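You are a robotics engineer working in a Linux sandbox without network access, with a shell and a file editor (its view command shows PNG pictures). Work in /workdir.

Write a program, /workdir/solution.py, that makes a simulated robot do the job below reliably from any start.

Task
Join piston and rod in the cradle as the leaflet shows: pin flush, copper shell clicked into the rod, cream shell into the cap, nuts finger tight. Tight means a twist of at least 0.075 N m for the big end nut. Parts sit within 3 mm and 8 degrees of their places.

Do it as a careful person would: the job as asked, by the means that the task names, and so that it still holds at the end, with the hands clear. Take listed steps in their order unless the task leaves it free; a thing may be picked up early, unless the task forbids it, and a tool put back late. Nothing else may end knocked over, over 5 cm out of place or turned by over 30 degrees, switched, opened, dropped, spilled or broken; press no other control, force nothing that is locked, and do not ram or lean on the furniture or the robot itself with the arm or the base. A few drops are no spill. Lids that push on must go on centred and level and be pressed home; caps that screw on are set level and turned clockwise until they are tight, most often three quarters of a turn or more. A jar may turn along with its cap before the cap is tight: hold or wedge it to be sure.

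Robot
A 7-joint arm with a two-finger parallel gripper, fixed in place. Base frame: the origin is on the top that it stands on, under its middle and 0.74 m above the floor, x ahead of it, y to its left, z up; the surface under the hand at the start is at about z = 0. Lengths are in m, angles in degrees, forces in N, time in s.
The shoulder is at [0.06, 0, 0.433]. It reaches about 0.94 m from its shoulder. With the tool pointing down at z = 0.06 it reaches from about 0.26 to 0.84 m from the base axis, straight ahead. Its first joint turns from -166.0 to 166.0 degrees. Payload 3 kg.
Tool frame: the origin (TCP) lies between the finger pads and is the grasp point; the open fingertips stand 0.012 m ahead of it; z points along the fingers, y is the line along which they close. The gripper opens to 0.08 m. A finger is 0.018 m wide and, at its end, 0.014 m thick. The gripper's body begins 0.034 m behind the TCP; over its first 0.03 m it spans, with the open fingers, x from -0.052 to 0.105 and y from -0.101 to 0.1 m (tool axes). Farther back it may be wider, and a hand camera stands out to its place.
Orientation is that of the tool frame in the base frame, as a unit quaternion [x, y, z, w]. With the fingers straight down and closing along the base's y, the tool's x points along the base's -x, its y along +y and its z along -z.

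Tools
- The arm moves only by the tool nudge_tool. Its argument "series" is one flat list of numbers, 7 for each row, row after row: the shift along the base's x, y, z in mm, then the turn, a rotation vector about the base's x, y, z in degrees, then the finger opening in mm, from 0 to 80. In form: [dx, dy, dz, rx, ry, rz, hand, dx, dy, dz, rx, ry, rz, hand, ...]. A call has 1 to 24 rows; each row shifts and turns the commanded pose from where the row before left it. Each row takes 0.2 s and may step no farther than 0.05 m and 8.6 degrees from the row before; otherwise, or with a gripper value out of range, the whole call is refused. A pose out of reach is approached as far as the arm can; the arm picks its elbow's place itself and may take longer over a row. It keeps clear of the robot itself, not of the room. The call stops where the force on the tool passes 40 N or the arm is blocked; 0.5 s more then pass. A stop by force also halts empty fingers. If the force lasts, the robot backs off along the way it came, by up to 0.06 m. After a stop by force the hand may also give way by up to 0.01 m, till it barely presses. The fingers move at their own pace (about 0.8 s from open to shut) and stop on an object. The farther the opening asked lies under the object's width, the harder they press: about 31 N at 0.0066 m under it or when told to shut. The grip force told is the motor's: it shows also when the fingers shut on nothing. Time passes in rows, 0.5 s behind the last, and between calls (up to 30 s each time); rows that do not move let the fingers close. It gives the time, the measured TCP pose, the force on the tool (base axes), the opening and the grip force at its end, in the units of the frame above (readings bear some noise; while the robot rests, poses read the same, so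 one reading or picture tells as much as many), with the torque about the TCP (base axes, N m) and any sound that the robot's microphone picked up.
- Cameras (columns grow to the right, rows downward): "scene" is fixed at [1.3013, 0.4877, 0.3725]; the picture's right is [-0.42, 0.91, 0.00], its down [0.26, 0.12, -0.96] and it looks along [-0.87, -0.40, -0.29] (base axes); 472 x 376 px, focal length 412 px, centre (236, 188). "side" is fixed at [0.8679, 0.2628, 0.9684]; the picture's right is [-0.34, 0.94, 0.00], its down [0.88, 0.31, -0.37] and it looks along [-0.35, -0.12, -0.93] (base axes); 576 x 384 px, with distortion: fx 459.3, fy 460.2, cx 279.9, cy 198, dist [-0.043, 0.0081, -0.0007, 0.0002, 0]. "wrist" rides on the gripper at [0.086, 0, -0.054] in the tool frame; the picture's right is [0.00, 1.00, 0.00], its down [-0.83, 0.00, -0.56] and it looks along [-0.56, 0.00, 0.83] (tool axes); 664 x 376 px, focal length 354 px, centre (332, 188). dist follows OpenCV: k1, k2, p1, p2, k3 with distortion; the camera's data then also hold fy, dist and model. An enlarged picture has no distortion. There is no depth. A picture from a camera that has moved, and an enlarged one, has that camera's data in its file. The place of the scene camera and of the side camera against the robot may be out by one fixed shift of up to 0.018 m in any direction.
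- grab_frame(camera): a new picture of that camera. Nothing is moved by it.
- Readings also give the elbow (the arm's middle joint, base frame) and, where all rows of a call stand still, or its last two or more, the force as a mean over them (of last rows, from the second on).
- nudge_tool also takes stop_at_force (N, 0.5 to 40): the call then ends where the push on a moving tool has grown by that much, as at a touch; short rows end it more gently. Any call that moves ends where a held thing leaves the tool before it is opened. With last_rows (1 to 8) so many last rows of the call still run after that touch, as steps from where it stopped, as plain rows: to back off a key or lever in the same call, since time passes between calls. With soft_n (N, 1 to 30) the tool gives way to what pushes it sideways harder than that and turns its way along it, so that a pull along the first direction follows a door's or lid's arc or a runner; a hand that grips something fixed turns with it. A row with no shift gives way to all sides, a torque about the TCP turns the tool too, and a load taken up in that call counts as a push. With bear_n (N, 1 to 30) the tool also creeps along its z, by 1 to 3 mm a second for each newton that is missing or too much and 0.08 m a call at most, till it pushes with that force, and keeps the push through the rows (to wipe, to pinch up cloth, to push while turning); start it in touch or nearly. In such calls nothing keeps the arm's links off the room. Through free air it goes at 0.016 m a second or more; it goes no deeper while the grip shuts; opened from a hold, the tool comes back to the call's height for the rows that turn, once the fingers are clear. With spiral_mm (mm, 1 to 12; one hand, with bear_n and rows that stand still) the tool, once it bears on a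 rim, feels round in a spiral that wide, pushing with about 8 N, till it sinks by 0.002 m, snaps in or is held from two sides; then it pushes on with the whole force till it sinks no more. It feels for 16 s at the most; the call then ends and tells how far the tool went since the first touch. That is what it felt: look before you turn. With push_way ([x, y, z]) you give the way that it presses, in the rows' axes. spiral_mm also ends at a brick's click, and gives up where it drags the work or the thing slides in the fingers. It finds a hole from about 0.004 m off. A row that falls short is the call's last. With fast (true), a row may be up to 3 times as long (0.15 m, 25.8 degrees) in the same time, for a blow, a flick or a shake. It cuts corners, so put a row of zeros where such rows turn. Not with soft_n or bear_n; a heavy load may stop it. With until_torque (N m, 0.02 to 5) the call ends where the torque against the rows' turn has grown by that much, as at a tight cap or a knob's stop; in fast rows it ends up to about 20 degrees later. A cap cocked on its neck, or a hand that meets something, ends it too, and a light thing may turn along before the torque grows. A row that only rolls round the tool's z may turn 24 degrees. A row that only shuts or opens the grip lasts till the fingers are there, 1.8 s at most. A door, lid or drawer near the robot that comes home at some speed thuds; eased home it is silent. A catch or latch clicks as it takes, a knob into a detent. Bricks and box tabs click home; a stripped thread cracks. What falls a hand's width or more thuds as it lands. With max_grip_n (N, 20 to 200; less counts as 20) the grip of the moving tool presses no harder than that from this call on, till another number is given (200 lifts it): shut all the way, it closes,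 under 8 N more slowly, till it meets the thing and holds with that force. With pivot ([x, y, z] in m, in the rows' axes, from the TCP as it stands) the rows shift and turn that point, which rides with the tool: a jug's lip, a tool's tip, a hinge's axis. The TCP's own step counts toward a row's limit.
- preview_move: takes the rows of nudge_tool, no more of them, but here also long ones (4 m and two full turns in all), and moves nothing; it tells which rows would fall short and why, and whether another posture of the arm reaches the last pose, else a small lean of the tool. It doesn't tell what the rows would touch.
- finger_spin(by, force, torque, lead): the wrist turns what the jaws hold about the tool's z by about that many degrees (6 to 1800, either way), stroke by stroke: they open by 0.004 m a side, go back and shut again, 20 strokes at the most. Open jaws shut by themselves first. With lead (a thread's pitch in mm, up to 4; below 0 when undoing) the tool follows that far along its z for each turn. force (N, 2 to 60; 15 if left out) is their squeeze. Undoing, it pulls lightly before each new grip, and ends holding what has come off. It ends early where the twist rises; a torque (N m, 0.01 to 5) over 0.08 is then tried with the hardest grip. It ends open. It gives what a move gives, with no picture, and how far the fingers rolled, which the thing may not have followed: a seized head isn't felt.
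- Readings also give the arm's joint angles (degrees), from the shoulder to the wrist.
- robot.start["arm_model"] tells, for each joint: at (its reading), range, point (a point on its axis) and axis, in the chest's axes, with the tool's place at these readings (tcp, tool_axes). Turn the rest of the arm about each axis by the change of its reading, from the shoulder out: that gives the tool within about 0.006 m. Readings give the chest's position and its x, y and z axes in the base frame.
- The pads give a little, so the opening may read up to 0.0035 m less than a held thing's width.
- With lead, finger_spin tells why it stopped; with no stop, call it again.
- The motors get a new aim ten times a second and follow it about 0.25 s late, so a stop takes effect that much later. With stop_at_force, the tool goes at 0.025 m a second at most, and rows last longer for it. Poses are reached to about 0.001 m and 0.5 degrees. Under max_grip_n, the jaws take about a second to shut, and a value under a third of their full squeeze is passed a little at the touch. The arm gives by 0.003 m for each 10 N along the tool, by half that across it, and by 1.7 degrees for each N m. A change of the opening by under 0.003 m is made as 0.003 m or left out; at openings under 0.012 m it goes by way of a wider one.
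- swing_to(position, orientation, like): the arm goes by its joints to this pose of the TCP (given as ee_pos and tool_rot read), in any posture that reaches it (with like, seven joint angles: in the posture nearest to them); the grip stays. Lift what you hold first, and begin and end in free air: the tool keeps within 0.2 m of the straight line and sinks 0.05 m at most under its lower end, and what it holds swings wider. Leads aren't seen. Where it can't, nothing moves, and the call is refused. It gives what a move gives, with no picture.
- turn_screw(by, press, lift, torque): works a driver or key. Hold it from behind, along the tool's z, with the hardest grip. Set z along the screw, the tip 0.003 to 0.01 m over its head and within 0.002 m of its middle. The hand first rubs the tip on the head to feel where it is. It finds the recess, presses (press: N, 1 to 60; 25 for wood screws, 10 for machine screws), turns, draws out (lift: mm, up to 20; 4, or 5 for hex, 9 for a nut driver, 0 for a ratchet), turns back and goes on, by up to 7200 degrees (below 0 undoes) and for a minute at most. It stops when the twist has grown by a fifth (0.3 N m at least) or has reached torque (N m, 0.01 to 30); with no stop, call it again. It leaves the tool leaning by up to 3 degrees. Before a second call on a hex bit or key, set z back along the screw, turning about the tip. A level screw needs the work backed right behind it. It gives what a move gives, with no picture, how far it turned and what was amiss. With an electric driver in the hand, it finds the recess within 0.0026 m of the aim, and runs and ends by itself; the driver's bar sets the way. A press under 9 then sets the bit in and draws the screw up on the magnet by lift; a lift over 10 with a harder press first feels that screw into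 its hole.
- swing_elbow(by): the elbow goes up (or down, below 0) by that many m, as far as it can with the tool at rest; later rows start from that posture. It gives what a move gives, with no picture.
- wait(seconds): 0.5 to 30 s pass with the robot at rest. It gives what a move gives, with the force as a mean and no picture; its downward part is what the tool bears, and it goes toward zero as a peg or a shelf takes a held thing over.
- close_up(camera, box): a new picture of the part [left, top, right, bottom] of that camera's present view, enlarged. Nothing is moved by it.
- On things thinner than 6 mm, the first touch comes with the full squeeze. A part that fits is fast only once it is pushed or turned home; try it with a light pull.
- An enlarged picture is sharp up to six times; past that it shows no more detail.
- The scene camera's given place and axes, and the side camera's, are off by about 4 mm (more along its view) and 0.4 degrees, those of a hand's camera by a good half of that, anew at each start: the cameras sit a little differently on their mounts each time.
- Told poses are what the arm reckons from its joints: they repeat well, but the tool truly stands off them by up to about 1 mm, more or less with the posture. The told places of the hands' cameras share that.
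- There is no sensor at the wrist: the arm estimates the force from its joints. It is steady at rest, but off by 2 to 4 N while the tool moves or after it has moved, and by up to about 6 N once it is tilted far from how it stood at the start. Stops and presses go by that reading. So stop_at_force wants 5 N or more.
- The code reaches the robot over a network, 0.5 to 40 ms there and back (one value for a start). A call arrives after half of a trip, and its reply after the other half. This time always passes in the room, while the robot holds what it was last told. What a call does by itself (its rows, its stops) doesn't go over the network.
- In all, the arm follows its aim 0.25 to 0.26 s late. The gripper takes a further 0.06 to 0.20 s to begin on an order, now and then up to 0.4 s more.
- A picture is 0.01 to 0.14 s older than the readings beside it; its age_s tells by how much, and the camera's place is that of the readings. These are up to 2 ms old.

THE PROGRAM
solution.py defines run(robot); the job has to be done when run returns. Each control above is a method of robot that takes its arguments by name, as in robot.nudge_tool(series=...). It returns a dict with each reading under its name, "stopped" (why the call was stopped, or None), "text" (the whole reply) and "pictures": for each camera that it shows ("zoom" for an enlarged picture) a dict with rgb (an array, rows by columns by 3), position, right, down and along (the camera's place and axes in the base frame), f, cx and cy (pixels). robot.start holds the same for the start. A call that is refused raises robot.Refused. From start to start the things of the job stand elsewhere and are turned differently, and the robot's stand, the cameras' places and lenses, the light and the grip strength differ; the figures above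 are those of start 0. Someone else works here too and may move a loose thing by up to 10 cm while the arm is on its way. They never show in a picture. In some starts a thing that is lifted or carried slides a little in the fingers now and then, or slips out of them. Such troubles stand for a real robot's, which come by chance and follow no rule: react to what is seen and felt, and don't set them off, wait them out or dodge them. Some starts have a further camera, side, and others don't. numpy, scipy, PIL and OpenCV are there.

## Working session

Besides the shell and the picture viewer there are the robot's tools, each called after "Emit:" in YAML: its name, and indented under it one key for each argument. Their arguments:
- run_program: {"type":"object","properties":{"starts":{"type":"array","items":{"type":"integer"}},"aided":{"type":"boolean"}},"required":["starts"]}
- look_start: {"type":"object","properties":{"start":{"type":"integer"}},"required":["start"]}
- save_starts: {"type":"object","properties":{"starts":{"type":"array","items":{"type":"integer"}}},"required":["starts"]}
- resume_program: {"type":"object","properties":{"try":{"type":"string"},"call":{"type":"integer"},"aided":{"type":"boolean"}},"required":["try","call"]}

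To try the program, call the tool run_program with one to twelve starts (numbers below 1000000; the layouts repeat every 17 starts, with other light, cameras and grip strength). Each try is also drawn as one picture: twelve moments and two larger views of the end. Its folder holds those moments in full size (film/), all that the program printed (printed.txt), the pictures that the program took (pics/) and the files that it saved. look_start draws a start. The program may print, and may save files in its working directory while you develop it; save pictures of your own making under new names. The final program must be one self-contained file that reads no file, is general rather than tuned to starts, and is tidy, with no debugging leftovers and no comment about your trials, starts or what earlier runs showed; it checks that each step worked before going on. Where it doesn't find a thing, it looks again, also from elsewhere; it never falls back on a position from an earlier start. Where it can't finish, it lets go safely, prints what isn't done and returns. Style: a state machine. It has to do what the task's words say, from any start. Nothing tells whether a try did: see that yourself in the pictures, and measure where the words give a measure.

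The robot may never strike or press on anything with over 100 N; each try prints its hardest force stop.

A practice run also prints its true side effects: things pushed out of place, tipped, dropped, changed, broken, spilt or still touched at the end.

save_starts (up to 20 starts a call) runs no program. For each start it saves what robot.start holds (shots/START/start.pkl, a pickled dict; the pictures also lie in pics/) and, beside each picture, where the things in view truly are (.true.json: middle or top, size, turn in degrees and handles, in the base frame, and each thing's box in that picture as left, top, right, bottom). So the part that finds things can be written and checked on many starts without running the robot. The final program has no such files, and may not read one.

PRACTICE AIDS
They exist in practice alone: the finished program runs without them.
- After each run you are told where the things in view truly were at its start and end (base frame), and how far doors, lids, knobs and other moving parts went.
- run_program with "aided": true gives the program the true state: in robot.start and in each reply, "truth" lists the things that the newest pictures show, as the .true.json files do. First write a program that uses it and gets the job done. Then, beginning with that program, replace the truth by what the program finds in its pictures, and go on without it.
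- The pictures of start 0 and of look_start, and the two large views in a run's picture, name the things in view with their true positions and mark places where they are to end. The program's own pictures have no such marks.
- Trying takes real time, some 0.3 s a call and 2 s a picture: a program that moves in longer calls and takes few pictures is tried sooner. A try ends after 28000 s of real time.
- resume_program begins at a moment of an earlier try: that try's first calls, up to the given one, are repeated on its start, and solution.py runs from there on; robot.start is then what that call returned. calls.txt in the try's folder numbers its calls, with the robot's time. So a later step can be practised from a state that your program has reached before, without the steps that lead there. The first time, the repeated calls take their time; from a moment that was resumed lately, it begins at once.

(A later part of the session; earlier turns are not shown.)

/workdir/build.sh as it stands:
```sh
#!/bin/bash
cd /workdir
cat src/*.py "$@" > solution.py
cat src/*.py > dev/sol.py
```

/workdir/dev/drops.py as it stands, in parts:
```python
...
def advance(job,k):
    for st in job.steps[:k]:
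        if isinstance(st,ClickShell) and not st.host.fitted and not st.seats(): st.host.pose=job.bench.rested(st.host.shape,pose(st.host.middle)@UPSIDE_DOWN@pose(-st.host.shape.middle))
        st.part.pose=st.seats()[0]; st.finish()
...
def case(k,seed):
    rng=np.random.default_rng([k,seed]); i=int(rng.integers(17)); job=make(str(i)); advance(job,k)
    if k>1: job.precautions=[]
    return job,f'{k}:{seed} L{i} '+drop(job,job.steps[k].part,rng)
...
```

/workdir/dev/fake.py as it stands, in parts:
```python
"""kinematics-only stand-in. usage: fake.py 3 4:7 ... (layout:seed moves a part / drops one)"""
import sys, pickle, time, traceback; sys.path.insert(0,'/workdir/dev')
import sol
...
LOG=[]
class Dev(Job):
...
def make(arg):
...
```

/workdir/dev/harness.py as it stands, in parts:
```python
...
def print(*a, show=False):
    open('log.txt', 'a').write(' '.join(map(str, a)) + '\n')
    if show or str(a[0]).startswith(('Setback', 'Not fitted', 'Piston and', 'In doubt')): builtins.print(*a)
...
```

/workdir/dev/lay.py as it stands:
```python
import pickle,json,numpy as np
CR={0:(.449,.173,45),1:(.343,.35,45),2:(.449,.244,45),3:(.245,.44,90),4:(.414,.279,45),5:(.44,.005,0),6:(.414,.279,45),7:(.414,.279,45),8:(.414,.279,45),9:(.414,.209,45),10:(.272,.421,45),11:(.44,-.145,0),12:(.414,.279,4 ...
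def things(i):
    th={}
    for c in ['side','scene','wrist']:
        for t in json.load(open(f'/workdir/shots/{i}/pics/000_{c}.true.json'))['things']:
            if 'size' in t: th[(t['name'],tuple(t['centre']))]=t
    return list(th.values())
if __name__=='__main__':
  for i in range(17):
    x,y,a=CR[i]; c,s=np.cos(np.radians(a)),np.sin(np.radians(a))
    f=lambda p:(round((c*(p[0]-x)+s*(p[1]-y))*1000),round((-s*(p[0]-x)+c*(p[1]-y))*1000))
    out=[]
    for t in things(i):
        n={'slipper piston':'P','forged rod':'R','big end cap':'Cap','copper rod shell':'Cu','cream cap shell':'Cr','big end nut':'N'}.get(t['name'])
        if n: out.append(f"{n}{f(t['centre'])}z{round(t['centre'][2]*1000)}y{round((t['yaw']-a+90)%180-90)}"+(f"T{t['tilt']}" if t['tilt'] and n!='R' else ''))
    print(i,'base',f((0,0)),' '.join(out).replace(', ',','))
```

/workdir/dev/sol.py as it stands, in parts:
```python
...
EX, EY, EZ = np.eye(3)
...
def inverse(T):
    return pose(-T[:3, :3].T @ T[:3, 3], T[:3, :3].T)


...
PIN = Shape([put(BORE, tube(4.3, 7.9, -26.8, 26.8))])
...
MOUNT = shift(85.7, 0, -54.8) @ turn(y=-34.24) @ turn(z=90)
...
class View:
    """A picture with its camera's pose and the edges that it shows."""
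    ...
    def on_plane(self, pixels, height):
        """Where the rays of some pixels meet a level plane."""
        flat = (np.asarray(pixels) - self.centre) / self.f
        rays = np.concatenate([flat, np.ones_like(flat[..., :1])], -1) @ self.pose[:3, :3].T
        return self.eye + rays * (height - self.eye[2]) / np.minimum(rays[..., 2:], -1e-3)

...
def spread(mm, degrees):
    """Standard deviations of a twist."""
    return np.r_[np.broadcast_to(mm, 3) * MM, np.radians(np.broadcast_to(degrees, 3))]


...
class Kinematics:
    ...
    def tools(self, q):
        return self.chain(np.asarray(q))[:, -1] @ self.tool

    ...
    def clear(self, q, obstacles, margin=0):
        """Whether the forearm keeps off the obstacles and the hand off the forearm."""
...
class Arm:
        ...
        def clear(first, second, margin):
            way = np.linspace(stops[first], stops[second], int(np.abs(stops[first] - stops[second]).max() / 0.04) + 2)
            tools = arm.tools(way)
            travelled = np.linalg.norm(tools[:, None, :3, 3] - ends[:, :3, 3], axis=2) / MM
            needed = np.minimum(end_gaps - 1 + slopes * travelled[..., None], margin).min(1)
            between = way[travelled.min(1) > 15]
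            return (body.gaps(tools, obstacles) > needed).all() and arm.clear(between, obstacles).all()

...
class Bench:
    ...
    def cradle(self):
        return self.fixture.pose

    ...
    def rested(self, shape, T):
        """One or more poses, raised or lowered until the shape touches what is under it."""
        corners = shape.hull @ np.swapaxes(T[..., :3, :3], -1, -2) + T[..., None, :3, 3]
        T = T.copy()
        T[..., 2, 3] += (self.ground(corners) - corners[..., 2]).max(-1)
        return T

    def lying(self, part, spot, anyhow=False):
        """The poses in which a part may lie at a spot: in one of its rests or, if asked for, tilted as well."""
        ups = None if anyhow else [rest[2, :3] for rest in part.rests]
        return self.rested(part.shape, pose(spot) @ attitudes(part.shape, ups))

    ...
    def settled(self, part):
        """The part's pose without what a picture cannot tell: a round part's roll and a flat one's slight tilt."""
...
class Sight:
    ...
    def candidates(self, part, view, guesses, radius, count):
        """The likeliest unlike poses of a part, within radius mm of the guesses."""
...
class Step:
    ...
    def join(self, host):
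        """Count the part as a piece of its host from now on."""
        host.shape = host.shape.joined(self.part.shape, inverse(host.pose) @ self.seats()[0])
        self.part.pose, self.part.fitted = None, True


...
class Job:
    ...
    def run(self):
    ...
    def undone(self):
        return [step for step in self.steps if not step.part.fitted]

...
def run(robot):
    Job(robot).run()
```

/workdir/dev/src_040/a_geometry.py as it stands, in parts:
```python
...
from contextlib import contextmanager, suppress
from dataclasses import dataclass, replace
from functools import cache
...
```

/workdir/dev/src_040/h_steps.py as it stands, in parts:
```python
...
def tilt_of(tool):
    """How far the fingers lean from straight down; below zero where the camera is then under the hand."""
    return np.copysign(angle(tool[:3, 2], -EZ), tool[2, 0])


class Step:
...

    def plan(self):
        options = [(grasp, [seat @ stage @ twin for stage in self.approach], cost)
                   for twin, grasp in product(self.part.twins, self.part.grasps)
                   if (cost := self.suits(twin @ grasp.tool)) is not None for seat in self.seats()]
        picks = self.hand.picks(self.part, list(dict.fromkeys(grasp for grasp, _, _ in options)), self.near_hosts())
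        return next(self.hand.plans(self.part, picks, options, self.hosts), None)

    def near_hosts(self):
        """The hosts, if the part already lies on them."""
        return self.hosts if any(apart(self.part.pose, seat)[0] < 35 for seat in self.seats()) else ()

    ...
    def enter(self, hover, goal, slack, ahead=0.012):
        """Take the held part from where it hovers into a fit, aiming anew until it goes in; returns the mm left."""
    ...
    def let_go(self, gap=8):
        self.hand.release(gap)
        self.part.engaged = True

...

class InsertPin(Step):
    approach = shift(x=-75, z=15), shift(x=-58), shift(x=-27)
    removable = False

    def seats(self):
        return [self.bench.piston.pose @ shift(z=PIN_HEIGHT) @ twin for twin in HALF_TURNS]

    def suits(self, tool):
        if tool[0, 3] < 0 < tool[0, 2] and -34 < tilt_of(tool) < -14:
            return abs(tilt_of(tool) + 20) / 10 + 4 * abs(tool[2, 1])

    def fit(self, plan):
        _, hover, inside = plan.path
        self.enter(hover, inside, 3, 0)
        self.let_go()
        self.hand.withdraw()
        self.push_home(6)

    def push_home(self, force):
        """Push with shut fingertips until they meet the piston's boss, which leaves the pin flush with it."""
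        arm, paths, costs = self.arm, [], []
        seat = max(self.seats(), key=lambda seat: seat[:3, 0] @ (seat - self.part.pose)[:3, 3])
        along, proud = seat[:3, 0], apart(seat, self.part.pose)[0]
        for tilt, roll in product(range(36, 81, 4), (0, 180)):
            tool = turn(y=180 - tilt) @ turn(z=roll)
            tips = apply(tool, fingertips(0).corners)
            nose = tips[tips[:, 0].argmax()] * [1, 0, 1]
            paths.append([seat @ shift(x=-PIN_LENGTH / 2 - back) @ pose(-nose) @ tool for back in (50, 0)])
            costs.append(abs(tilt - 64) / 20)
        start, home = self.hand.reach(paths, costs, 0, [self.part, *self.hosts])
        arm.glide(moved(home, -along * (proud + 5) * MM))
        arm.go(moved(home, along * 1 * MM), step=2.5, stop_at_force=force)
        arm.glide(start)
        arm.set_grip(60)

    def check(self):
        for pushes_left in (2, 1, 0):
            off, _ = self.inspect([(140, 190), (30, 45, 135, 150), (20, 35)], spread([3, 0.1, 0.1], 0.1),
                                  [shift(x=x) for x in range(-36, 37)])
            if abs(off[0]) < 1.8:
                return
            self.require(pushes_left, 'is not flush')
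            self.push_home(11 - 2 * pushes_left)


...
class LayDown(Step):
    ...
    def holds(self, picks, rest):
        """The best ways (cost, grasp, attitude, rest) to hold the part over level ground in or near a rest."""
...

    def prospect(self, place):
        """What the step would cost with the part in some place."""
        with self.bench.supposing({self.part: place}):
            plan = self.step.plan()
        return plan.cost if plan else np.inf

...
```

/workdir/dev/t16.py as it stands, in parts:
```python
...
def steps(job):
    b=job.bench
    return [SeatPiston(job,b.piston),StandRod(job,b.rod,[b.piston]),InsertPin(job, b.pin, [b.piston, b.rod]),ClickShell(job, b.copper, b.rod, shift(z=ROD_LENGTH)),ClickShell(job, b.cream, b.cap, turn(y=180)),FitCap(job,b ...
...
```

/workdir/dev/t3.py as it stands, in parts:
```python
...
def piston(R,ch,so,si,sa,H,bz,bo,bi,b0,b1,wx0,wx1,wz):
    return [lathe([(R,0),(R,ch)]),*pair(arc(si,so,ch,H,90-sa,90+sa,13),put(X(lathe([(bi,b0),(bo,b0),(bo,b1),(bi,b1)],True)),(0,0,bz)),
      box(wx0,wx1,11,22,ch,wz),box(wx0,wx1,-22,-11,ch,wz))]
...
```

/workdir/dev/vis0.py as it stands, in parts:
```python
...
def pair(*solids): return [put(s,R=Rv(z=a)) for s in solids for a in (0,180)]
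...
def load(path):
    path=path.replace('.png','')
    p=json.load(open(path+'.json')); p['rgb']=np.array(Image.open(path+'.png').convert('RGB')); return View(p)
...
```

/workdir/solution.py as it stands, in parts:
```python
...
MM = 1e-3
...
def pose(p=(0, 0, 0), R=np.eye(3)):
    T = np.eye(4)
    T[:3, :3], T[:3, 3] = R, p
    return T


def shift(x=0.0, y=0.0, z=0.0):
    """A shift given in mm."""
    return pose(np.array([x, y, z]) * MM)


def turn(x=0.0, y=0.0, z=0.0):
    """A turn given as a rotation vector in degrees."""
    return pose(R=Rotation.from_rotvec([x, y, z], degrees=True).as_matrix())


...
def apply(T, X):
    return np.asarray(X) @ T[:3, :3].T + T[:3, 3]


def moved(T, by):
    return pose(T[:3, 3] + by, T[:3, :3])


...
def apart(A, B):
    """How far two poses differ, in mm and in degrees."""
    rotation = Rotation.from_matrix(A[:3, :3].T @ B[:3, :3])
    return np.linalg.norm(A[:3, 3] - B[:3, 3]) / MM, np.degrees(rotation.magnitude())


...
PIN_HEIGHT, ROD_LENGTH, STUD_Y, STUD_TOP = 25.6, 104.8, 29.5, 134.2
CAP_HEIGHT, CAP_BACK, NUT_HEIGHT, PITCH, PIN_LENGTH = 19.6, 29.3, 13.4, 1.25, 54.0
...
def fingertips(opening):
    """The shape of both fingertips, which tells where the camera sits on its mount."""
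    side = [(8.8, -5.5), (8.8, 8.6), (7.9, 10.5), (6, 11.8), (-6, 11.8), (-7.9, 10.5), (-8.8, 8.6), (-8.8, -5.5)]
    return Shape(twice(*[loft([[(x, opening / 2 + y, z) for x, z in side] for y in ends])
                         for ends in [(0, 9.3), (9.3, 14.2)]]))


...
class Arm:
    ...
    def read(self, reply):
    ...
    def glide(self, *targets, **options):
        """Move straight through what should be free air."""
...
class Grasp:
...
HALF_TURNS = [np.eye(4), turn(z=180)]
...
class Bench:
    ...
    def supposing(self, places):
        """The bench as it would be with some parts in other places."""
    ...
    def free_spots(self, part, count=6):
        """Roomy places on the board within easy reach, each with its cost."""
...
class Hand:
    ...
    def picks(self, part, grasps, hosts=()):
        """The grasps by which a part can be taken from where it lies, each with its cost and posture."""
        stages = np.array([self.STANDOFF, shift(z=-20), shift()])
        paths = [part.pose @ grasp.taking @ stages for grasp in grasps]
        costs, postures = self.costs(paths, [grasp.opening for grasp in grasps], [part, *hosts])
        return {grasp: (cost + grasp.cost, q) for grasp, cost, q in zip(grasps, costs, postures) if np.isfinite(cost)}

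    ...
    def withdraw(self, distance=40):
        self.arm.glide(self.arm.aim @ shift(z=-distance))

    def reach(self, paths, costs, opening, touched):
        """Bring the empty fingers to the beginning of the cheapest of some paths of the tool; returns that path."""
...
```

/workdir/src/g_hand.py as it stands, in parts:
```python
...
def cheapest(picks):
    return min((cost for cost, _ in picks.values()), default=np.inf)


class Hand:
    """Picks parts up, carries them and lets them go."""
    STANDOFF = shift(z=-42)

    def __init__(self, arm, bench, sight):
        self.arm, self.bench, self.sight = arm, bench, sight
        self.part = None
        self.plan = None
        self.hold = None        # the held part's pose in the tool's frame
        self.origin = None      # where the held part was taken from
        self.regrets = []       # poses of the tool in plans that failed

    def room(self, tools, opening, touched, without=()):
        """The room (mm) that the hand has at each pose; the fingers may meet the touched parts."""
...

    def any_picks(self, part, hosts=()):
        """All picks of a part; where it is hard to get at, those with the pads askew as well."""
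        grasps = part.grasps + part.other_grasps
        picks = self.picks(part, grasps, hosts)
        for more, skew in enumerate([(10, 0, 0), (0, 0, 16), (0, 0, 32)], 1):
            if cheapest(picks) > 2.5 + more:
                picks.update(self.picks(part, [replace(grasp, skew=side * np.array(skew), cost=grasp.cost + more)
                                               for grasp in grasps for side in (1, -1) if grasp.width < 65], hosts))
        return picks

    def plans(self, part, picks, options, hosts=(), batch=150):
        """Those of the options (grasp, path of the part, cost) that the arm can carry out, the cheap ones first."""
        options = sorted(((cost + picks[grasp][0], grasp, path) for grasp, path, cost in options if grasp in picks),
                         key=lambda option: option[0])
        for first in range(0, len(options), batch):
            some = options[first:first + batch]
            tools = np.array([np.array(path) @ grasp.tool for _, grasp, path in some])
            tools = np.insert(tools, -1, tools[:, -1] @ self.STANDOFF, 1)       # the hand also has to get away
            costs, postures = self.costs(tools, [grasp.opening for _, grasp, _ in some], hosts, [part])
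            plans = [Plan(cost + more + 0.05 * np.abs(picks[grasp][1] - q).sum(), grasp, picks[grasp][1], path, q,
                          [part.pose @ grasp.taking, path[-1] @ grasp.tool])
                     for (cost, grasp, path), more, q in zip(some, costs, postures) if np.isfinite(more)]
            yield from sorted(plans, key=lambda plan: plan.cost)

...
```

```bash
cd /workdir && python3 - <<'E'
p='src/h_steps.py'; s=open(p).read()
old=s[s.index("    def plan(self):\n        options = [(grasp, [seat @ stage"):s.index("        picks = self.hand.picks(self.part, list(dict.fromkeys")]
new='''    def choices(self):
        """The seats that the part may be brought to."""
        return self.seats()

    def plan(self):
        options = [(grasp, [seat @ stage @ twin for stage in self.approach], cost)
                   for twin, grasp in product(self.part.twins, self.part.grasps)
                   if (cost := self.suits(twin @ grasp.tool)) is not None for seat in self.choices()]
'''
s=s.replace(old,new,1)
old=s[s.index("class InsertPin(Step):"):s.index("        arm.glide(moved(home, -along * (proud + 5) * MM))")]
new='''class InsertPin(Step):
    approach = shift(x=-75, z=15), shift(x=-58), shift(x=-27)
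    removable = False
    ends = ()                   # the seats along whose x the fingertips have room to push

    def seats(self):
        return [self.bench.piston.pose @ shift(z=PIN_HEIGHT) @ twin for twin in HALF_TURNS]

    def choices(self):
        return self.ends

    def suits(self, tool):
        if tool[0, 3] < 0 < tool[0, 2] and -34 < tilt_of(tool) < -14:
            return abs(tilt_of(tool) + 20) / 10 + 4 * abs(tool[2, 1])

    def pushes(self, seat):
        """The paths on which the shut fingertips can push the pin along a seat's x, and their costs."""
        paths, costs = [], []
        for aside, tilt, roll in product((0, 20, -20, 40, -40), range(28, 81, 4), (0, 180)):
            tool = turn(y=180 - tilt) @ turn(z=roll)
            tips = apply(tool, fingertips(0).corners)
            nose = tips[tips[:, 0].argmax()] * [1, 0, 1]
            paths.append([seat @ turn(x=aside) @ shift(x=-PIN_LENGTH / 2 - back) @ pose(-nose) @ tool
                          for back in (50, 0)])
            costs.append((abs(tilt - 64) + abs(aside)) / 20)
        return paths, costs

    def prepare(self):
        efforts = [min(self.hand.costs(paths, [0] * len(paths), self.hosts, [self.part])[0] + costs)
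                   for paths, costs in map(self.pushes, self.seats())]
        self.ends = [seat for seat, effort in zip(self.seats(), efforts) if effort <= min(efforts) + 1.5]
        return super().prepare()

    def fit(self, plan):
        _, hover, inside = plan.path
        self.enter(hover, inside, 3, 0)
        self.let_go()
        self.hand.withdraw()
        self.push_home(6)

    def push_home(self, force):
        """Push with shut fingertips until they meet the piston's boss, which leaves the pin flush with it."""
        arm = self.arm
        seat = max(self.seats(), key=lambda seat: seat[:3, 0] @ (seat - self.part.pose)[:3, 3])
        along, proud = seat[:3, 0], apart(seat, self.part.pose)[0]
        start, home = self.hand.reach(*self.pushes(seat), 0, [self.part, *self.hosts])
'''
s=s.replace(old,new,1)
open(p,'w').write(s)
E
./build.sh; awk 'length>120' solution.py; cat dev/drops.py
```

```text
"""usage: drops.py part_step n seed0 : drop the part of that step near its way, plan until the step is done"""
from fake import *
def advance(job,k):
    for st in job.steps[:k]:
        if isinstance(st,ClickShell) and not st.host.fitted and not st.seats(): st.host.pose=job.bench.rested(st.host.shape,pose(st.host.middle)@UPSIDE_DOWN@pose(-st.host.shape.middle))
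        st.part.pose=st.seats()[0]; st.finish()
def drop(job,part,rng):
    b=job.bench; old=part.middle
    for _ in range(2000):
        mid=old+rng.uniform(0,0.8)*(b.cradle[:3,3]-old)+[*rng.normal(0,0.05,2),0]
        R=(turn(z=rng.uniform(0,360))@part.rests[rng.integers(len(part.rests))])[:3,:3]
        T=b.rested(part.shape,pose(mid,R)@pose(-part.shape.middle))
        g=b.ground(apply(T,part.shape.hull)); c=apply(inverse(b.cradle),mid)/MM
        if np.ptp(g)<1e-6 and part.shape.boxes.gap(moved(T,EZ*0.002),b.things(part))[0]>0.5 and -225<c[1]<145:
            part.pose=T; return f"drop {part.name} {c[:2].round()} up{T[2,:3].round(1)}"
def case(k,seed):
    rng=np.random.default_rng([k,seed]); i=int(rng.integers(17)); job=make(str(i)); advance(job,k)
    if k>1: job.precautions=[]
    return job,f'{k}:{seed} L{i} '+drop(job,job.steps[k].part,rng)
if __name__=='__main__':
  for k in map(int,sys.argv[1].split(',')):
    bad=0
    for seed in range(int(sys.argv[3]),int(sys.argv[3])+int(sys.argv[2])):
        LOG.clear(); job,text=case(k,seed); job.steps=job.steps[:k+1]; job.review=job.leave=lambda:None
        if k==1: job.precautions=[]
        job.PATIENCE=5
        try: job.run()
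        except Exception: LOG.append(traceback.format_exc())
        ok=not job.undone(); bad+=not ok
        if not ok or '!!' in ''.join(LOG): print(text,'OK' if ok else 'FAIL',' | '.join(dict.fromkeys(LOG)).replace('\n',''),flush=True)
    print('step',k,'failed',bad,'of',sys.argv[2],flush=True)
```

```bash
cd /workdir/dev && rm -rf /tmp/old && mkdir -p /tmp/old && cp final_042.py /tmp/old/sol.py && cp fake.py drops.py lay.py /tmp/old/ && sed -i "s#sys.path.insert(0,'/workdir/dev')#sys.path.insert(0,'/tmp/old')#" /tmp/old/fake.py && (cd /tmp/old && timeout 560 python3 drops.py 2 60 1000 > /tmp/a.txt 2>&1 &) ; timeout 560 python3 drops.py 2 60 1000 > /tmp/b.txt 2>&1; sleep 5; echo OLD; cut -c1-200 /tmp/a.txt; echo NEW; cut -c1-200 /tmp/b.txt
```

```text
OLD
step 2 failed 0 of 60
NEW
```

```bash
cd /workdir/dev; cat /tmp/a.txt /tmp/b.txt; pgrep -af drops.py; grep -c "def pushes" sol.py ../solution.py; cat > t_820.py <<'E'
from drops import *
import time
# which side is chosen, and how long prepare takes
for seed in range(1000,1012):
    LOG.clear(); job,text=case(2,seed); st=job.steps[2]; t=time.time(); task,plan=st.prepare()
    side=(inverse(job.bench.cradle)@plan.path[-1])[0,3]/MM
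    print(text,type(task).__name__,f'{side:.0f}',len(getattr(st,'ends',())),f'{time.time()-t:.1f}s',flush=True)
E
timeout 300 python3 t_820.py
```

```text
step 2 failed 0 of 60
sol.py:1
../solution.py:1
2:1000 L3 drop pin [240.  64.] up[0. 0. 1.] InsertPin 27 2 2.6s
2:1001 L14 drop pin [123.  16.] up[-1.  0.  0.] LayDown 140 1 4.7s
2:1002 L0 drop pin [186. -21.] up[0. 0. 1.] InsertPin 27 2 2.2s
2:1003 L11 drop pin [220.  23.] up[0. 0. 1.] InsertPin 27 2 2.2s
2:1004 L9 drop pin [129.  22.] up[-1.  0.  0.] InsertPin 27 1 2.5s
2:1005 L0 drop pin [255.   2.] up[-1.  0.  0.] LayDown 180 2 5.6s
2:1006 L7 drop pin [182.  -6.] up[-1.  0.  0.] LayDown 180 1 4.6s
2:1007 L3 drop pin [168.  79.] up[-1.  0.  0.] LayDown -180 2 5.2s
2:1008 L2 drop pin [134.   6.] up[0. 0. 1.] InsertPin 27 2 2.7s
2:1009 L1 drop pin [242. -88.] up[0. 0. 1.] InsertPin 27 1 2.1s
2:1010 L10 drop pin [  25. -113.] up[0. 0. 1.] LayDown 80 2 5.7s
2:1011 L10 drop pin [195.  12.] up[0. 0. 1.] LayDown 80 2 6.6s
```

```bash
cd /workdir/dev && python3 - <<'E'
s=open('drops.py').read()
s=s.replace("mid=old+rng.uniform(0,0.8)*(b.cradle[:3,3]-old)+[*rng.normal(0,0.05,2),0]",
 "mid=apply(b.cradle,[rng.uniform(-.33,.33),rng.uniform(-.2,.145),0]) if WIDE else old+rng.uniform(0,0.8)*(b.cradle[:3,3]-old)+[*rng.normal(0,0.05,2),0]")
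s=s.replace("def advance(job,k):","import os; WIDE=os.environ.get('WIDE')\ndef advance(job,k):")
s=s.replace("and -225<c[1]<145:","and -225<c[1]<145 and np.hypot(*mid[:2])>0.27:")
open('drops.py','w').write(s)
E
cp drops.py /tmp/old/; (cd /tmp/old && WIDE=1 timeout 570 python3 drops.py 2 30 2000 > /tmp/a.txt 2>&1 &) ; WIDE=1 timeout 570 python3 drops.py 2 30 2000 > /tmp/b.txt 2>&1; echo OLD; cut -c1-220 /tmp/a.txt; echo NEW; cut -c1-220 /tmp/b.txt
```

```text
OLD
2:2007 L10 drop pin [-1. 92.] up[-1.  0.  0.] FAIL   !! Setback: the pin cannot be got at.
step 2 failed 1 of 30
NEW
2:2007 L10 drop pin [-1. 92.] up[-1.  0.  0.] FAIL   !! Setback: the pin cannot be got at.
step 2 failed 1 of 30
```

```bash
cd /workdir/dev && cat > t_820.py <<'E'
import sys
if sys.argv[1]=='old': sys.path.insert(0,'/tmp/old')
from drops import *
import glob, json, sol
from PIL import Image
d='/workdir/runs/043_start820'
calls=[int(l.split()[0]) for l in open(d+'/calls.txt') if l.split()[-1] in ('close_up','grab_frame')]
files=dict(zip(calls,sorted((f for f in glob.glob(d+'/pics/*.png') if '/000_' not in f),key=lambda f:int(f.split('/')[-1].split('_')[0]))))
def view(n):
    p=json.load(open(files[n][:-3]+'json')); p['rgb']=np.array(Image.open(files[n]).convert('RGB')); return View(p)
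job=make('4'); advance(job,2); job.precautions=[]; b=job.bench
vs=[view(280),view(285)]; v=vs[0]
spot=v.on_plane(v.size/2,0.02)
T=job.sight.candidates(b.pin,v,b.lying(b.pin,spot,True),25,2)[0]
f=job.sight.fit(b.pin,vs,T,spread(4,6),2,sway=3); b.pin.pose=f.pose; b.pin.pose=b.rested(PIN,b.settled(b.pin))
print(sol.__file__,'pin',(inverse(b.cradle)@b.pin.pose)[:3,[0,3]].T*[[1],[1000]],round(f.agreement,2))
b.nuts[1].pose=moved(b.nuts[1].pose,0)
job.steps=job.steps[:3]; job.review=job.leave=lambda:None; job.PATIENCE=4
_fit=InsertPin.fit
def fit(s,plan): LOG.append(f'side {(inverse(b.cradle)@plan.path[-1])[0,3]/MM:.0f}'); _fit(s,plan)
InsertPin.fit=fit
job.run(); print('OK' if not job.undone() else 'FAIL',list(dict.fromkeys(LOG)))
E
cp t_820.py /tmp/old/; (cd /tmp/old; python3 t_820.py old > /tmp/a.txt 2>&1 &); python3 t_820.py new; sleep 3; cat /tmp/a.txt
```

```text
/workdir/dev/sol.py pin [[ -0.96  -0.04   0.26]
 [102.09  -9.52  26.69]] 0.75
OK ['Lay:pin c4.5 7s', 'Ins:pin c1.0', 'side 27']
/tmp/old/sol.py pin [[ -0.96  -0.04   0.26]
 [102.09  -9.52  26.69]] 0.75
OK ['Lay:pin c4.5 7s', 'Ins:pin c1.0', 'side 27']
```

```bash
cd /workdir/dev && python3 - <<'E'
s=open('t_820.py').read()
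s=s[:s.index("b.nuts[1].pose=moved")]+'''
T0=b.pin.pose
_fit=InsertPin.fit
def fit(s,plan): LOG.append(f'side {(inverse(s.bench.cradle)@plan.path[-1])[0,3]/MM:.0f}'); _fit(s,plan)
InsertPin.fit=fit
for k,flip in enumerate((0,180,0,180)):
    LOG.clear(); job=make('4'); advance(job,2); job.precautions=[]; b=job.bench
    b.pin.pose=T0@turn(z=flip) if k<2 else moved(T0,EZ*0.001)@turn(z=flip)
    for n in b.nuts:
        if np.linalg.norm(n.middle-[.515,.418,.019])<.03: n.pose=moved(n.pose,np.array([.573,.369,.019])-n.middle)
    job.steps=job.steps[:3]; job.review=job.leave=lambda:None; job.PATIENCE=4
    job.run(); print('OK' if not job.undone() else 'FAIL',list(dict.fromkeys(LOG)))
'''
open('t_820.py','w').write(s)
E
cp t_820.py /tmp/old/; (cd /tmp/old; python3 t_820.py old > /tmp/a.txt 2>&1 &); python3 t_820.py new; sleep 5; cat /tmp/a.txt
```

```text
/workdir/dev/sol.py pin [[ -0.96  -0.04   0.26]
 [102.09  -9.52  26.69]] 0.75
OK ['Lay:pin c4.7 7s', 'Ins:pin c0.9', 'side 27']
OK ['Lay:pin c4.7 7s', 'Ins:pin c0.9', 'side 27']
OK ['Lay:pin c4.6 8s', 'Ins:pin c0.9', 'side 27']
OK ['Lay:pin c4.6 8s', 'Ins:pin c0.9', 'side 27']
/tmp/old/sol.py pin [[ -0.96  -0.04   0.26]
 [102.09  -9.52  26.69]] 0.75
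OK ['Lay:pin c4.7 7s', 'Ins:pin c0.9', 'side 27']
OK ['Lay:pin c4.7 7s', 'Ins:pin c0.9', 'side 27']
OK ['Lay:pin c4.6 7s', 'Ins:pin c0.9', 'side 27']
OK ['Lay:pin c4.6 7s', 'Ins:pin c0.9', 'side 27']
```

```bash
cd /workdir/dev && python3 - <<'E'
s=open('t_820.py').read()
s=s[:s.index("for k,flip in enumerate")]+'''
v=view(290); tool=v.told@inverse(MOUNT); C=inverse(b.cradle)
print('real pick tool z',(C@tool)[:3,2],'x',(C@tool)[:3,0],'tip',apply(C@tool,[0,0,.042])/MM)
tool=view(314).told@inverse(MOUNT); print('real hover tool z',(C@tool)[:3,2],'x',(C@tool)[:3,0],'at',(C@tool)[:3,3]/MM)
rng=np.random.default_rng(0)
for k in range(14):
    LOG.clear(); job=make('4'); advance(job,2); job.precautions=[]; b=job.bench
    b.pin.pose=b.rested(PIN,T0@shift(*rng.normal(0,1.5,3))@turn(y=rng.normal(0,3),z=rng.normal(0,3))@turn(x=rng.uniform(0,360))); b.pin.pose=b.settled(b.pin)
    for n in b.nuts:
        if np.linalg.norm(n.middle-[.515,.418,.019])<.03: n.pose=moved(n.pose,np.array([.573,.369,.019])-n.middle)
    job.steps=job.steps[:3]; job.review=job.leave=lambda:None; job.PATIENCE=3
    job.run(); print('OK' if not job.undone() else 'FAIL',[l.strip()[:40] for l in dict.fromkeys(LOG)],flush=True)
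'''
open('t_820.py','w').write(s)
E
cp t_820.py /tmp/old/; (cd /tmp/old; timeout 500 python3 t_820.py old > /tmp/a.txt 2>&1 &); timeout 500 python3 t_820.py new > /tmp/b.txt 2>&1; sleep 5; for f in /tmp/a.txt /tmp/b.txt; do head -4 $f; tail -n +5 $f | sed -E 's/ c[0-9.]+( [0-9]+s)?//g' | sort | uniq -c; done
```

```text
/tmp/old/sol.py pin [[ -0.96  -0.04   0.26]
 [102.09  -9.52  26.69]] 0.75
real pick tool z [-0.45 -0.01 -0.89] x [ 0.89  0.03 -0.45] tip [129.69  -8.1   26.17]
real hover tool z [ 0.23  0.17 -0.96] x [-0.97  0.04 -0.23] at [-83.61   0.75  78.95]
      2 OK ['Ins:pin', 'side 27']
     12 OK ['Lay:pin', 'Ins:pin', 'side 27']
/workdir/dev/sol.py pin [[ -0.96  -0.04   0.26]
 [102.09  -9.52  26.69]] 0.75
real pick tool z [-0.45 -0.01 -0.89] x [ 0.89  0.03 -0.45] tip [129.69  -8.1   26.17]
real hover tool z [ 0.23  0.17 -0.96] x [-0.97  0.04 -0.23] at [-83.61   0.75  78.95]
      2 OK ['Ins:pin', 'side 27']
     12 OK ['Lay:pin', 'Ins:pin', 'side 27']
```

```bash
cd /workdir/dev; (WIDE=1 python3 drops.py 0,1,3,6 40 3000 > /tmp/w1.txt 2>&1 & WIDE=1 python3 drops.py 4,5,7,2 40 3000 > /tmp/w2.txt 2>&1; wait)
```

```text
Still running in the background as job /tmp/bash_jobs.1000/06d4ab852ada (pid 6900).
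```

```bash
pgrep -af drops.py | cut -c1-80; cut -c1-200 /tmp/w1.txt /tmp/w2.txt
```

```text
step 0 failed 0 of 40
1:3002 L1 drop rod [-215.   21.] up[-1.  0.  0.] FAIL   !! Setback: the rod cannot be got at.
step 1 failed 1 of 40
3:3003 L15 drop copper shell [-127.  -18.] up[-1.  0.  0.] OK Lay:cop c5.9 35s |   !! Setback: the arm finds no way to its goal. | Lay:cop c6.2 33s | Lay:cop c9.0 | Cli:cop c2.4
3:3008 L10 drop copper shell [-209.  -43.] up[-0.  0. -1.] FAIL   !! Setback: the copper shell cannot be got at.
3:3011 L4 drop copper shell [-168.   53.] up[0. 0. 1.] OK Cli:cop c2.6 |   !! Setback: the arm finds no way to its goal. | Cli:cop c3.1
3:3012 L5 drop copper shell [-52. 107.] up[-1.  0.  0.] FAIL   !! Setback: the copper shell cannot be got at.
3:3019 L4 drop copper shell [221.  26.] up[-0.  0. -1.] FAIL Lay:cop c13.0 | Lay:cop c7.4 | Lay:cop c8.0
3:3022 L5 drop copper shell [-121.   11.] up[-0.  0. -1.] FAIL   !! Setback: the arm cannot get to a place to look from. |   !! Setback: the copper shell cannot be got at.
3:3024 L14 drop copper shell [130.  18.] up[-0.  0. -1.] FAIL Lay:cop c9.1 | Lay:cop c7.5
3:3038 L10 drop copper shell [-225.  -13.] up[-1.  0.  0.] FAIL Lay:cop c10.5 | Lay:cop c8.1 | Lay:cop c8.0
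3:3039 L11 drop copper shell [-106.   76.] up[-0.  0. -1.] OK Lay:cop c8.8 skew 10s |   !! Setback: the arm finds no way to its goal. | Lay:cop c8.6 skew 22s | Lay:cop c6.0 | Lay:cop c6.9 | Cli:cop c2
step 3 failed 6 of 40
6:3002 L2 drop first nut [319.  26.] up[0. 1. 0.] FAIL   !! Setback: the first nut cannot be got at.
6:3003 L4 drop first nut [ 289. -179.] up[0. 1. 0.] FAIL   !! Setback: the first nut cannot be got at.
4:3004 L14 drop cream shell [128. -93.] up[-0.  0. -1.] FAIL Lay:cre c7.9 | Lay:cre c7.5 | Lay:cre c9.1
4:3014 L14 drop cream shell [ 329. -185.] up[-1.  0.  0.] FAIL Lay:cre c10.9 | Lay:cre c7.3 | Lay:cre c7.5 | Lay:cre c9.1
4:3025 L12 drop cream shell [-14. 109.] up[-1.  0.  0.] FAIL   !! Setback: the cream shell cannot be got at.
4:3034 L3 drop cream shell [ -71. -140.] up[-0.  0. -1.] FAIL Lay:cap c3.7 | Lay:cre c8.5 | Lay:cre c8.0 | Lay:cre c7.1
4:3035 L5 drop cream shell [252. -62.] up[-1.  0.  0.] FAIL Lay:cre c8.2 | Lay:cre c8.8 | Lay:cre c8.1
step 4 failed 5 of 40
step 5 failed 0 of 40
7:3006 L13 drop second nut [290. 138.] up[0. 1. 0.] FAIL   !! Setback: the second nut cannot be got at.
7:3007 L12 drop second nut [-20. 102.] up[0. 1. 0.] FAIL   !! Setback: the second nut cannot be got at.
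7:3010 L7 drop second nut [283. 107.] up[0. 1. 0.] FAIL   !! Setback: the second nut cannot be got at.
7:3026 L15 drop second nut [-112.   -3.] up[0. 0. 1.] OK Lay:sec c6.1 19s |   !! Setback: the arm finds no way to its goal. | Lay:sec c6.2 19s | Lay:sec c6.4 19s | Lay:sec c7.3 skew 21s | Run:sec c2.0
```

```bash
cd /workdir/dev; cat > t_case.py <<'E'
"""t_case.py k:seed ... : one wide drop case, with each lay-down shown"""
import os; os.environ['WIDE']='1'
from drops import *
_f=Dev.fetch
def fetch(s):
    p=s.plan; C=inverse(s.bench.cradle); part=s.task.part
    if p.outcome is not None:
        LOG.append(f"\n    {part.name[:3]} up{part.pose[2,:3].round(1)} -> up{p.outcome[2,:3].round(1)} at {(apply(C@p.outcome,part.shape.middle)/MM)[:2].round()} w{p.grasp.width} tilt {tilt_of(p.tools[0]):.0f}>{tilt_of(p.tools[1]):.0f}")
    return _f(s)
Dev.fetch=fetch
for a in sys.argv[1:]:
    k,seed=map(int,a.split(':')); LOG.clear(); t=time.time(); job,text=case(k,seed); job.steps=job.steps[:k+1]; job.review=job.leave=lambda:None
    if k==1: job.precautions=[]
    job.PATIENCE=int(os.environ.get('P',6)); job.run(); print(text,'OK' if not job.undone() else 'FAIL',f'{time.time()-t:.0f}s',' '.join(LOG),flush=True)
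E
timeout 560 python3 t_case.py 3:3019 3:3024 4:3004 4:3035 | cut -c1-170
```

```text
3:3019 L4 drop copper shell [221.  26.] up[-0.  0. -1.] FAIL 54s 
    cop up[-0.  0. -1.] -> up[1. 0. 0.] at [  60. -130.] w43 tilt -18>52 Lay:cop c13.0 
    cop up[1. 0. 0.] -> up[ 0.  0. -1.] at [180. -90.] w43 tilt 54>-26 Lay:cop c7.4 6s 
    cop up[ 0.  0. -1.] -> up[1. 0. 0.] at [  60. -130.] w43 tilt -30>50 Lay:cop c8.0 7s 
    cop up[1. 0. 0.] -> up[ 0.  0. -1.] at [180. -90.] w43 tilt 54>-26 Lay:cop c7.4 
    cop up[ 0.  0. -1.] -> up[1. 0. 0.] at [  60. -130.] w43 tilt -30>50 Lay:cop c8.0 7s 
    cop up[1. 0. 0.] -> up[ 0.  0. -1.] at [180. -90.] w43 tilt 54>-26 Lay:cop c7.4 6s
3:3024 L14 drop copper shell [130.  18.] up[-0.  0. -1.] FAIL 58s 
    cop up[-0.  0. -1.] -> up[-1.  0.  0.] at [  60. -130.] w43 tilt -24>51 Lay:cop c9.1 6s 
    cop up[-1.  0.  0.] -> up[ 0.  0. -1.] at [180. -50.] w43 tilt 54>-26 Lay:cop c7.5 7s 
    cop up[ 0.  0. -1.] -> up[-1.  0.  0.] at [  60. -130.] w43 tilt -24>51 Lay:cop c9.1 7s 
    cop up[-1.  0.  0.] -> up[ 0.  0. -1.] at [180. -50.] w43 tilt 54>-26 Lay:cop c7.5 7s 
    cop up[ 0.  0. -1.] -> up[-1.  0.  0.] at [  60. -130.] w43 tilt -24>51 Lay:cop c9.1 6s 
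    cop up[-1.  0.  0.] -> up[ 0.  0. -1.] at [180. -50.] w43 tilt 54>-26 Lay:cop c7.5 7s
4:3004 L14 drop cream shell [128. -93.] up[-0.  0. -1.] FAIL 65s 
    cre up[-0.  0. -1.] -> up[-1.  0.  0.] at [  60. -130.] w43 tilt -30>50 Lay:cre c7.9 8s 
    cre up[-1.  0.  0.] -> up[ 0.  0. -1.] at [180. -50.] w43 tilt 54>-26 Lay:cre c7.5 7s 
    cre up[ 0.  0. -1.] -> up[-1.  0.  0.] at [  60. -130.] w43 tilt -24>51 Lay:cre c9.1 7s 
    cre up[-1.  0.  0.] -> up[ 0.  0. -1.] at [180. -50.] w43 tilt 54>-26 Lay:cre c7.5 8s 
    cre up[ 0.  0. -1.] -> up[-1.  0.  0.] at [  60. -130.] w43 tilt -24>51 Lay:cre c9.1 8s 
    cre up[-1.  0.  0.] -> up[ 0.  0. -1.] at [180. -50.] w43 tilt 54>-26 Lay:cre c7.5 8s
4:3035 L5 drop cream shell [252. -62.] up[-1.  0.  0.] FAIL 68s 
    cre up[-1.  0.  0.] -> up[ 0.  0. -1.] at [180. -30.] w43 tilt 48>-27 Lay:cre c8.2 8s 
    cre up[ 0.  0. -1.] -> up[-1.  0.  0.] at [180. -30.] w43 tilt 42>-28 Lay:cre c8.8 7s 
    cre up[-1.  0.  0.] -> up[ 0.  0. -1.] at [180. -30.] w43 tilt 48>-27 Lay:cre c8.1 8s 
    cre up[ 0.  0. -1.] -> up[-1.  0.  0.] at [180. -30.] w43 tilt 42>-28 Lay:cre c8.8 9s 
    cre up[-1.  0.  0.] -> up[ 0.  0. -1.] at [180. -30.] w43 tilt 48>-27 Lay:cre c8.1 9s 
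    cre up[ 0.  0. -1.] -> up[-1.  0.  0.] at [180. -30.] w43 tilt 42>-28 Lay:cre c8.8 8s
```

```bash
pkill -f drops.py; cd /workdir && cp -r src dev/src_043 && python3 - <<'E'
p='src/h_steps.py'; s=open(p).read()
a=s.index("    def prospect(self, place):\n        \"\"\"What the step would cost"); b=s.index("    def fit(self, plan):\n        low = self.hand.landing")
new='''    def ways(self, picks, rest):
        """Plans that lay the part in a rest, the cheap ones first and each with another outcome."""
        part, bench, options, places, outcomes = self.part, self.bench, [], {}, set()
        choices = product(self.holds(picks, rest), bench.free_spots(part), range(0, 360, 30))
        for (_, grasp, attitude, lying, lean), (cost, spot), yaw in choices:
            frame = pose(spot) @ turn(z=yaw) @ pose(-apply(lying, part.shape.middle))
            low = bench.rested(part.shape, frame @ attitude)
            path = [moved(low, EZ * 0.04), low]
            places[id(path)] = bench.rested(part.shape, frame @ lying)
            options.append((grasp, path, cost + abs(lean) / 5))
        for plan in self.hand.plans(part, picks, options):
            plan.outcome = places[id(plan.path)]
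            if (outcome := plan.outcome.round(3).tobytes()) not in outcomes:
                outcomes.add(outcome)
                yield plan

    def best(self, picks, rest, prospect, count):
        """The cheapest of the first few ways to a rest that have a prospect: its whole cost, and its plan."""
        rated = ((plan.cost + prospect(plan.outcome), plan) for plan in islice(self.ways(picks, rest), 40))
        hopeful = islice(((cost, plan) for cost, plan in rated if np.isfinite(cost)), count)
        return min(hopeful, key=lambda pair: pair[0], default=(np.inf, None))

    def prospect(self, place):
        """What the step would cost with the part in some place."""
        with self.bench.supposing({self.part: place}):
            plan = self.step.plan()
        return plan.cost if plan else np.inf

    def far_prospect(self, place):
        """What the step would cost with the part in some place, from which it is first laid down once more."""
        part = self.part
        with self.bench.supposing({part: place}):
            return self.best(self.hand.picks(part, part.grasps + part.other_grasps), part.rests[0], self.prospect, 1)[0]

    def plan(self):
        """A way to where the step can be done; else to where it can after one more; else any way."""
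        picks = self.hand.any_picks(self.part, self.step.near_hosts())
        for outlook, rest in product([(self.prospect, 5), (self.far_prospect, 3), (lambda _: 0, 1)], self.part.rests):
            if plan := self.best(picks, rest, *outlook)[1]:
                return plan

'''
s=s[:a]+new+s[b:]
open(p,'w').write(s)
p='src/g_hand.py'; s=open(p).read()
a=s.index("    def any_picks("); b=s.index("    def plans(self")
new='''    def any_picks(self, part, hosts=()):
        """All picks of a part; where it is hard to get at, those with the pads askew or to one side as well."""
        grasps = part.grasps + part.other_grasps
        picks = self.picks(part, grasps, hosts)
        for more, makeshifts in enumerate(self.MAKESHIFTS, 1):
            if cheapest(picks) > 2.5 + more:
                picks.update(self.picks(part, [
                    Grasp(grasp.tool @ shift(x=side * aside), grasp.width, grasp.cost + more, side * np.array(skew))
                    for grasp, (*skew, aside), side in product(grasps, makeshifts, (1, -1)) if grasp.width < 65], hosts))
        return picks

'''
s=s[:a]+new+s[b:]
s=s.replace('''    STANDOFF = shift(z=-42)
''','''    STANDOFF = shift(z=-42)
    MAKESHIFTS = ([(10, 0, 0, 0)], [(0, 0, 16, 0), (0, 0, 0, 5)], [(0, 0, 32, 0)],
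                  [(0, 0, a, 5) for a in (16, -16, 32, -32)])       # the pads' skew, and their shift aside in mm
''',1)
open(p,'w').write(s)
p='src/a_geometry.py'; s=open(p).read()
s=s.replace("from dataclasses import dataclass, replace","from dataclasses import dataclass")
open(p,'w').write(s)
E
./build.sh; grep -n "replace(" solution.py; awk 'length>120{print FILENAME": "FNR}' src/*.py; cd dev; (timeout 560 python3 t_case.py 3:3019 3:3024 4:3004 4:3035 4:3034 3:3038 4:3014 > /tmp/a.txt 2>&1 &);  timeout 560 python3 t_case.py 6:3002 6:3003 7:3006 7:3007 7:3010 3:3008 3:3012 4:3025 1:3002 3:3022 2:2007 > /tmp/b.txt 2>&1; cut -c1-150 /tmp/a.txt /tmp/b.txt
```

```text
src/g_hand.py: 81
3:3019 L4 drop copper shell [221.  26.] up[-0.  0. -1.] OK 24s 
    cop up[-0.  0. -1.] -> up[1. 0. 0.] at [-200. -130.] w43 tilt -18>52 Lay:cop c13.3 10s 
    cop up[1. 0. 0.] -> up[0. 0. 1.] at [-200. -130.] w43 tilt -30>55 Lay:cop c7.2 Cli:cop c2.5
3:3024 L14 drop copper shell [130.  18.] up[-0.  0. -1.] OK 20s 
    cop up[-0.  0. -1.] -> up[-1.  0.  0.] at [180. -70.] w43 tilt 42>-33 Lay:cop c9.4 9s 
    cop up[-1.  0.  0.] -> up[0. 0. 1.] at [ 180. -130.] w43 tilt 48>-37 Lay:cop c7.8 Cli:cop c2.0
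6:3002 L2 drop first nut [319.  26.] up[0. 1. 0.] FAIL 55s 
  !! Setback: the first nut cannot be got at. 
  !! Setback: the first nut cannot be got at. 
  !! Setback: the first nut cannot be got at. 
  !! Setback: the first nut cannot be got at. 
  !! Setback: the first nut cannot be got at.
6:3003 L4 drop first nut [ 289. -179.] up[0. 1. 0.] OK 29s 
    fir up[0. 1. 0.] -> up[0. 1. 0.] at [180. -30.] w13.4 tilt 10>10 Lay:fir c8.6 skew 17s 
    fir up[0. 1. 0.] -> up[0. 0. 1.] at [180. -90.] w15 tilt 42>-28 Lay:fir c9.1 Run:fir c1.9
7:3006 L13 drop second nut [290. 138.] up[0. 1. 0.] OK 26s 
    sec up[0. 1. 0.] -> up[0. 1. 0.] at [-180. -110.] w13.4 tilt -10>-10 Lay:sec c7.6 12s 
    sec up[0. 1. 0.] -> up[0. 0. 1.] at [-180. -110.] w15 tilt 42>-28 Lay:sec c7.7 Run:sec c2.2
7:3007 L12 drop second nut [-20. 102.] up[0. 1. 0.] FAIL 72s 
  !! Setback: the second nut cannot be got at. 
  !! Setback: the second nut cannot be got at. 
  !! Setback: the second nut cannot be got at. 
  !! Setback: the second nut cannot be got at. 
  !! Setback: the second nut cannot be got at.
7:3010 L7 drop second nut [283. 107.] up[0. 1. 0.] FAIL 49s 
  !! Setback: the second nut cannot be got at. 
  !! Setback: the second nut cannot be got at. 
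  !! Setback: the second nut cannot be got at. 
  !! Setback: the second nut cannot be got at. 
  !! Setback: the second nut cannot be got at.
3:3008 L10 drop copper shell [-209.  -43.] up[-0.  0. -1.] FAIL 34s 
  !! Setback: the copper shell cannot be got at. 
  !! Setback: the copper shell cannot be got at. 
  !! Setback: the copper shell cannot be got at. 
  !! Setback: the copper shell cannot be got at. 
  !! Setback: the copper shell cannot be got at.
3:3012 L5 drop copper shell [-52. 107.] up[-1.  0.  0.] OK 29s 
    cop up[-1.  0.  0.] -> up[-1.  0.  0.] at [180.  30.] w43 tilt 18>18 Lay:cop c11.7 skew 13s 
    cop up[-1.  0.  0.] -> up[0. 0. 1.] at [180.  30.] w43 tilt -24>56 Lay:cop c8.1 Cli:cop c2.3
4:3025 L12 drop cream shell [-14. 109.] up[-1.  0.  0.] FAIL 46s 
  !! Setback: the cream shell cannot be got at. 
  !! Setback: the cream shell cannot be got at. 
  !! Setback: the cream shell cannot be got at. 
  !! Setback: the cream shell cannot be got at. 
  !! Setback: the cream shell cannot be got at.
1:3002 L1 drop rod [-215.   21.] up[-1.  0.  0.] FAIL 15s 
  !! Setback: the rod cannot be got at. 
  !! Setback: the rod cannot be got at. 
  !! Setback: the rod cannot be got at. 
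  !! Setback: the rod cannot be got at. 
  !! Setback: the rod cannot be got at.
```

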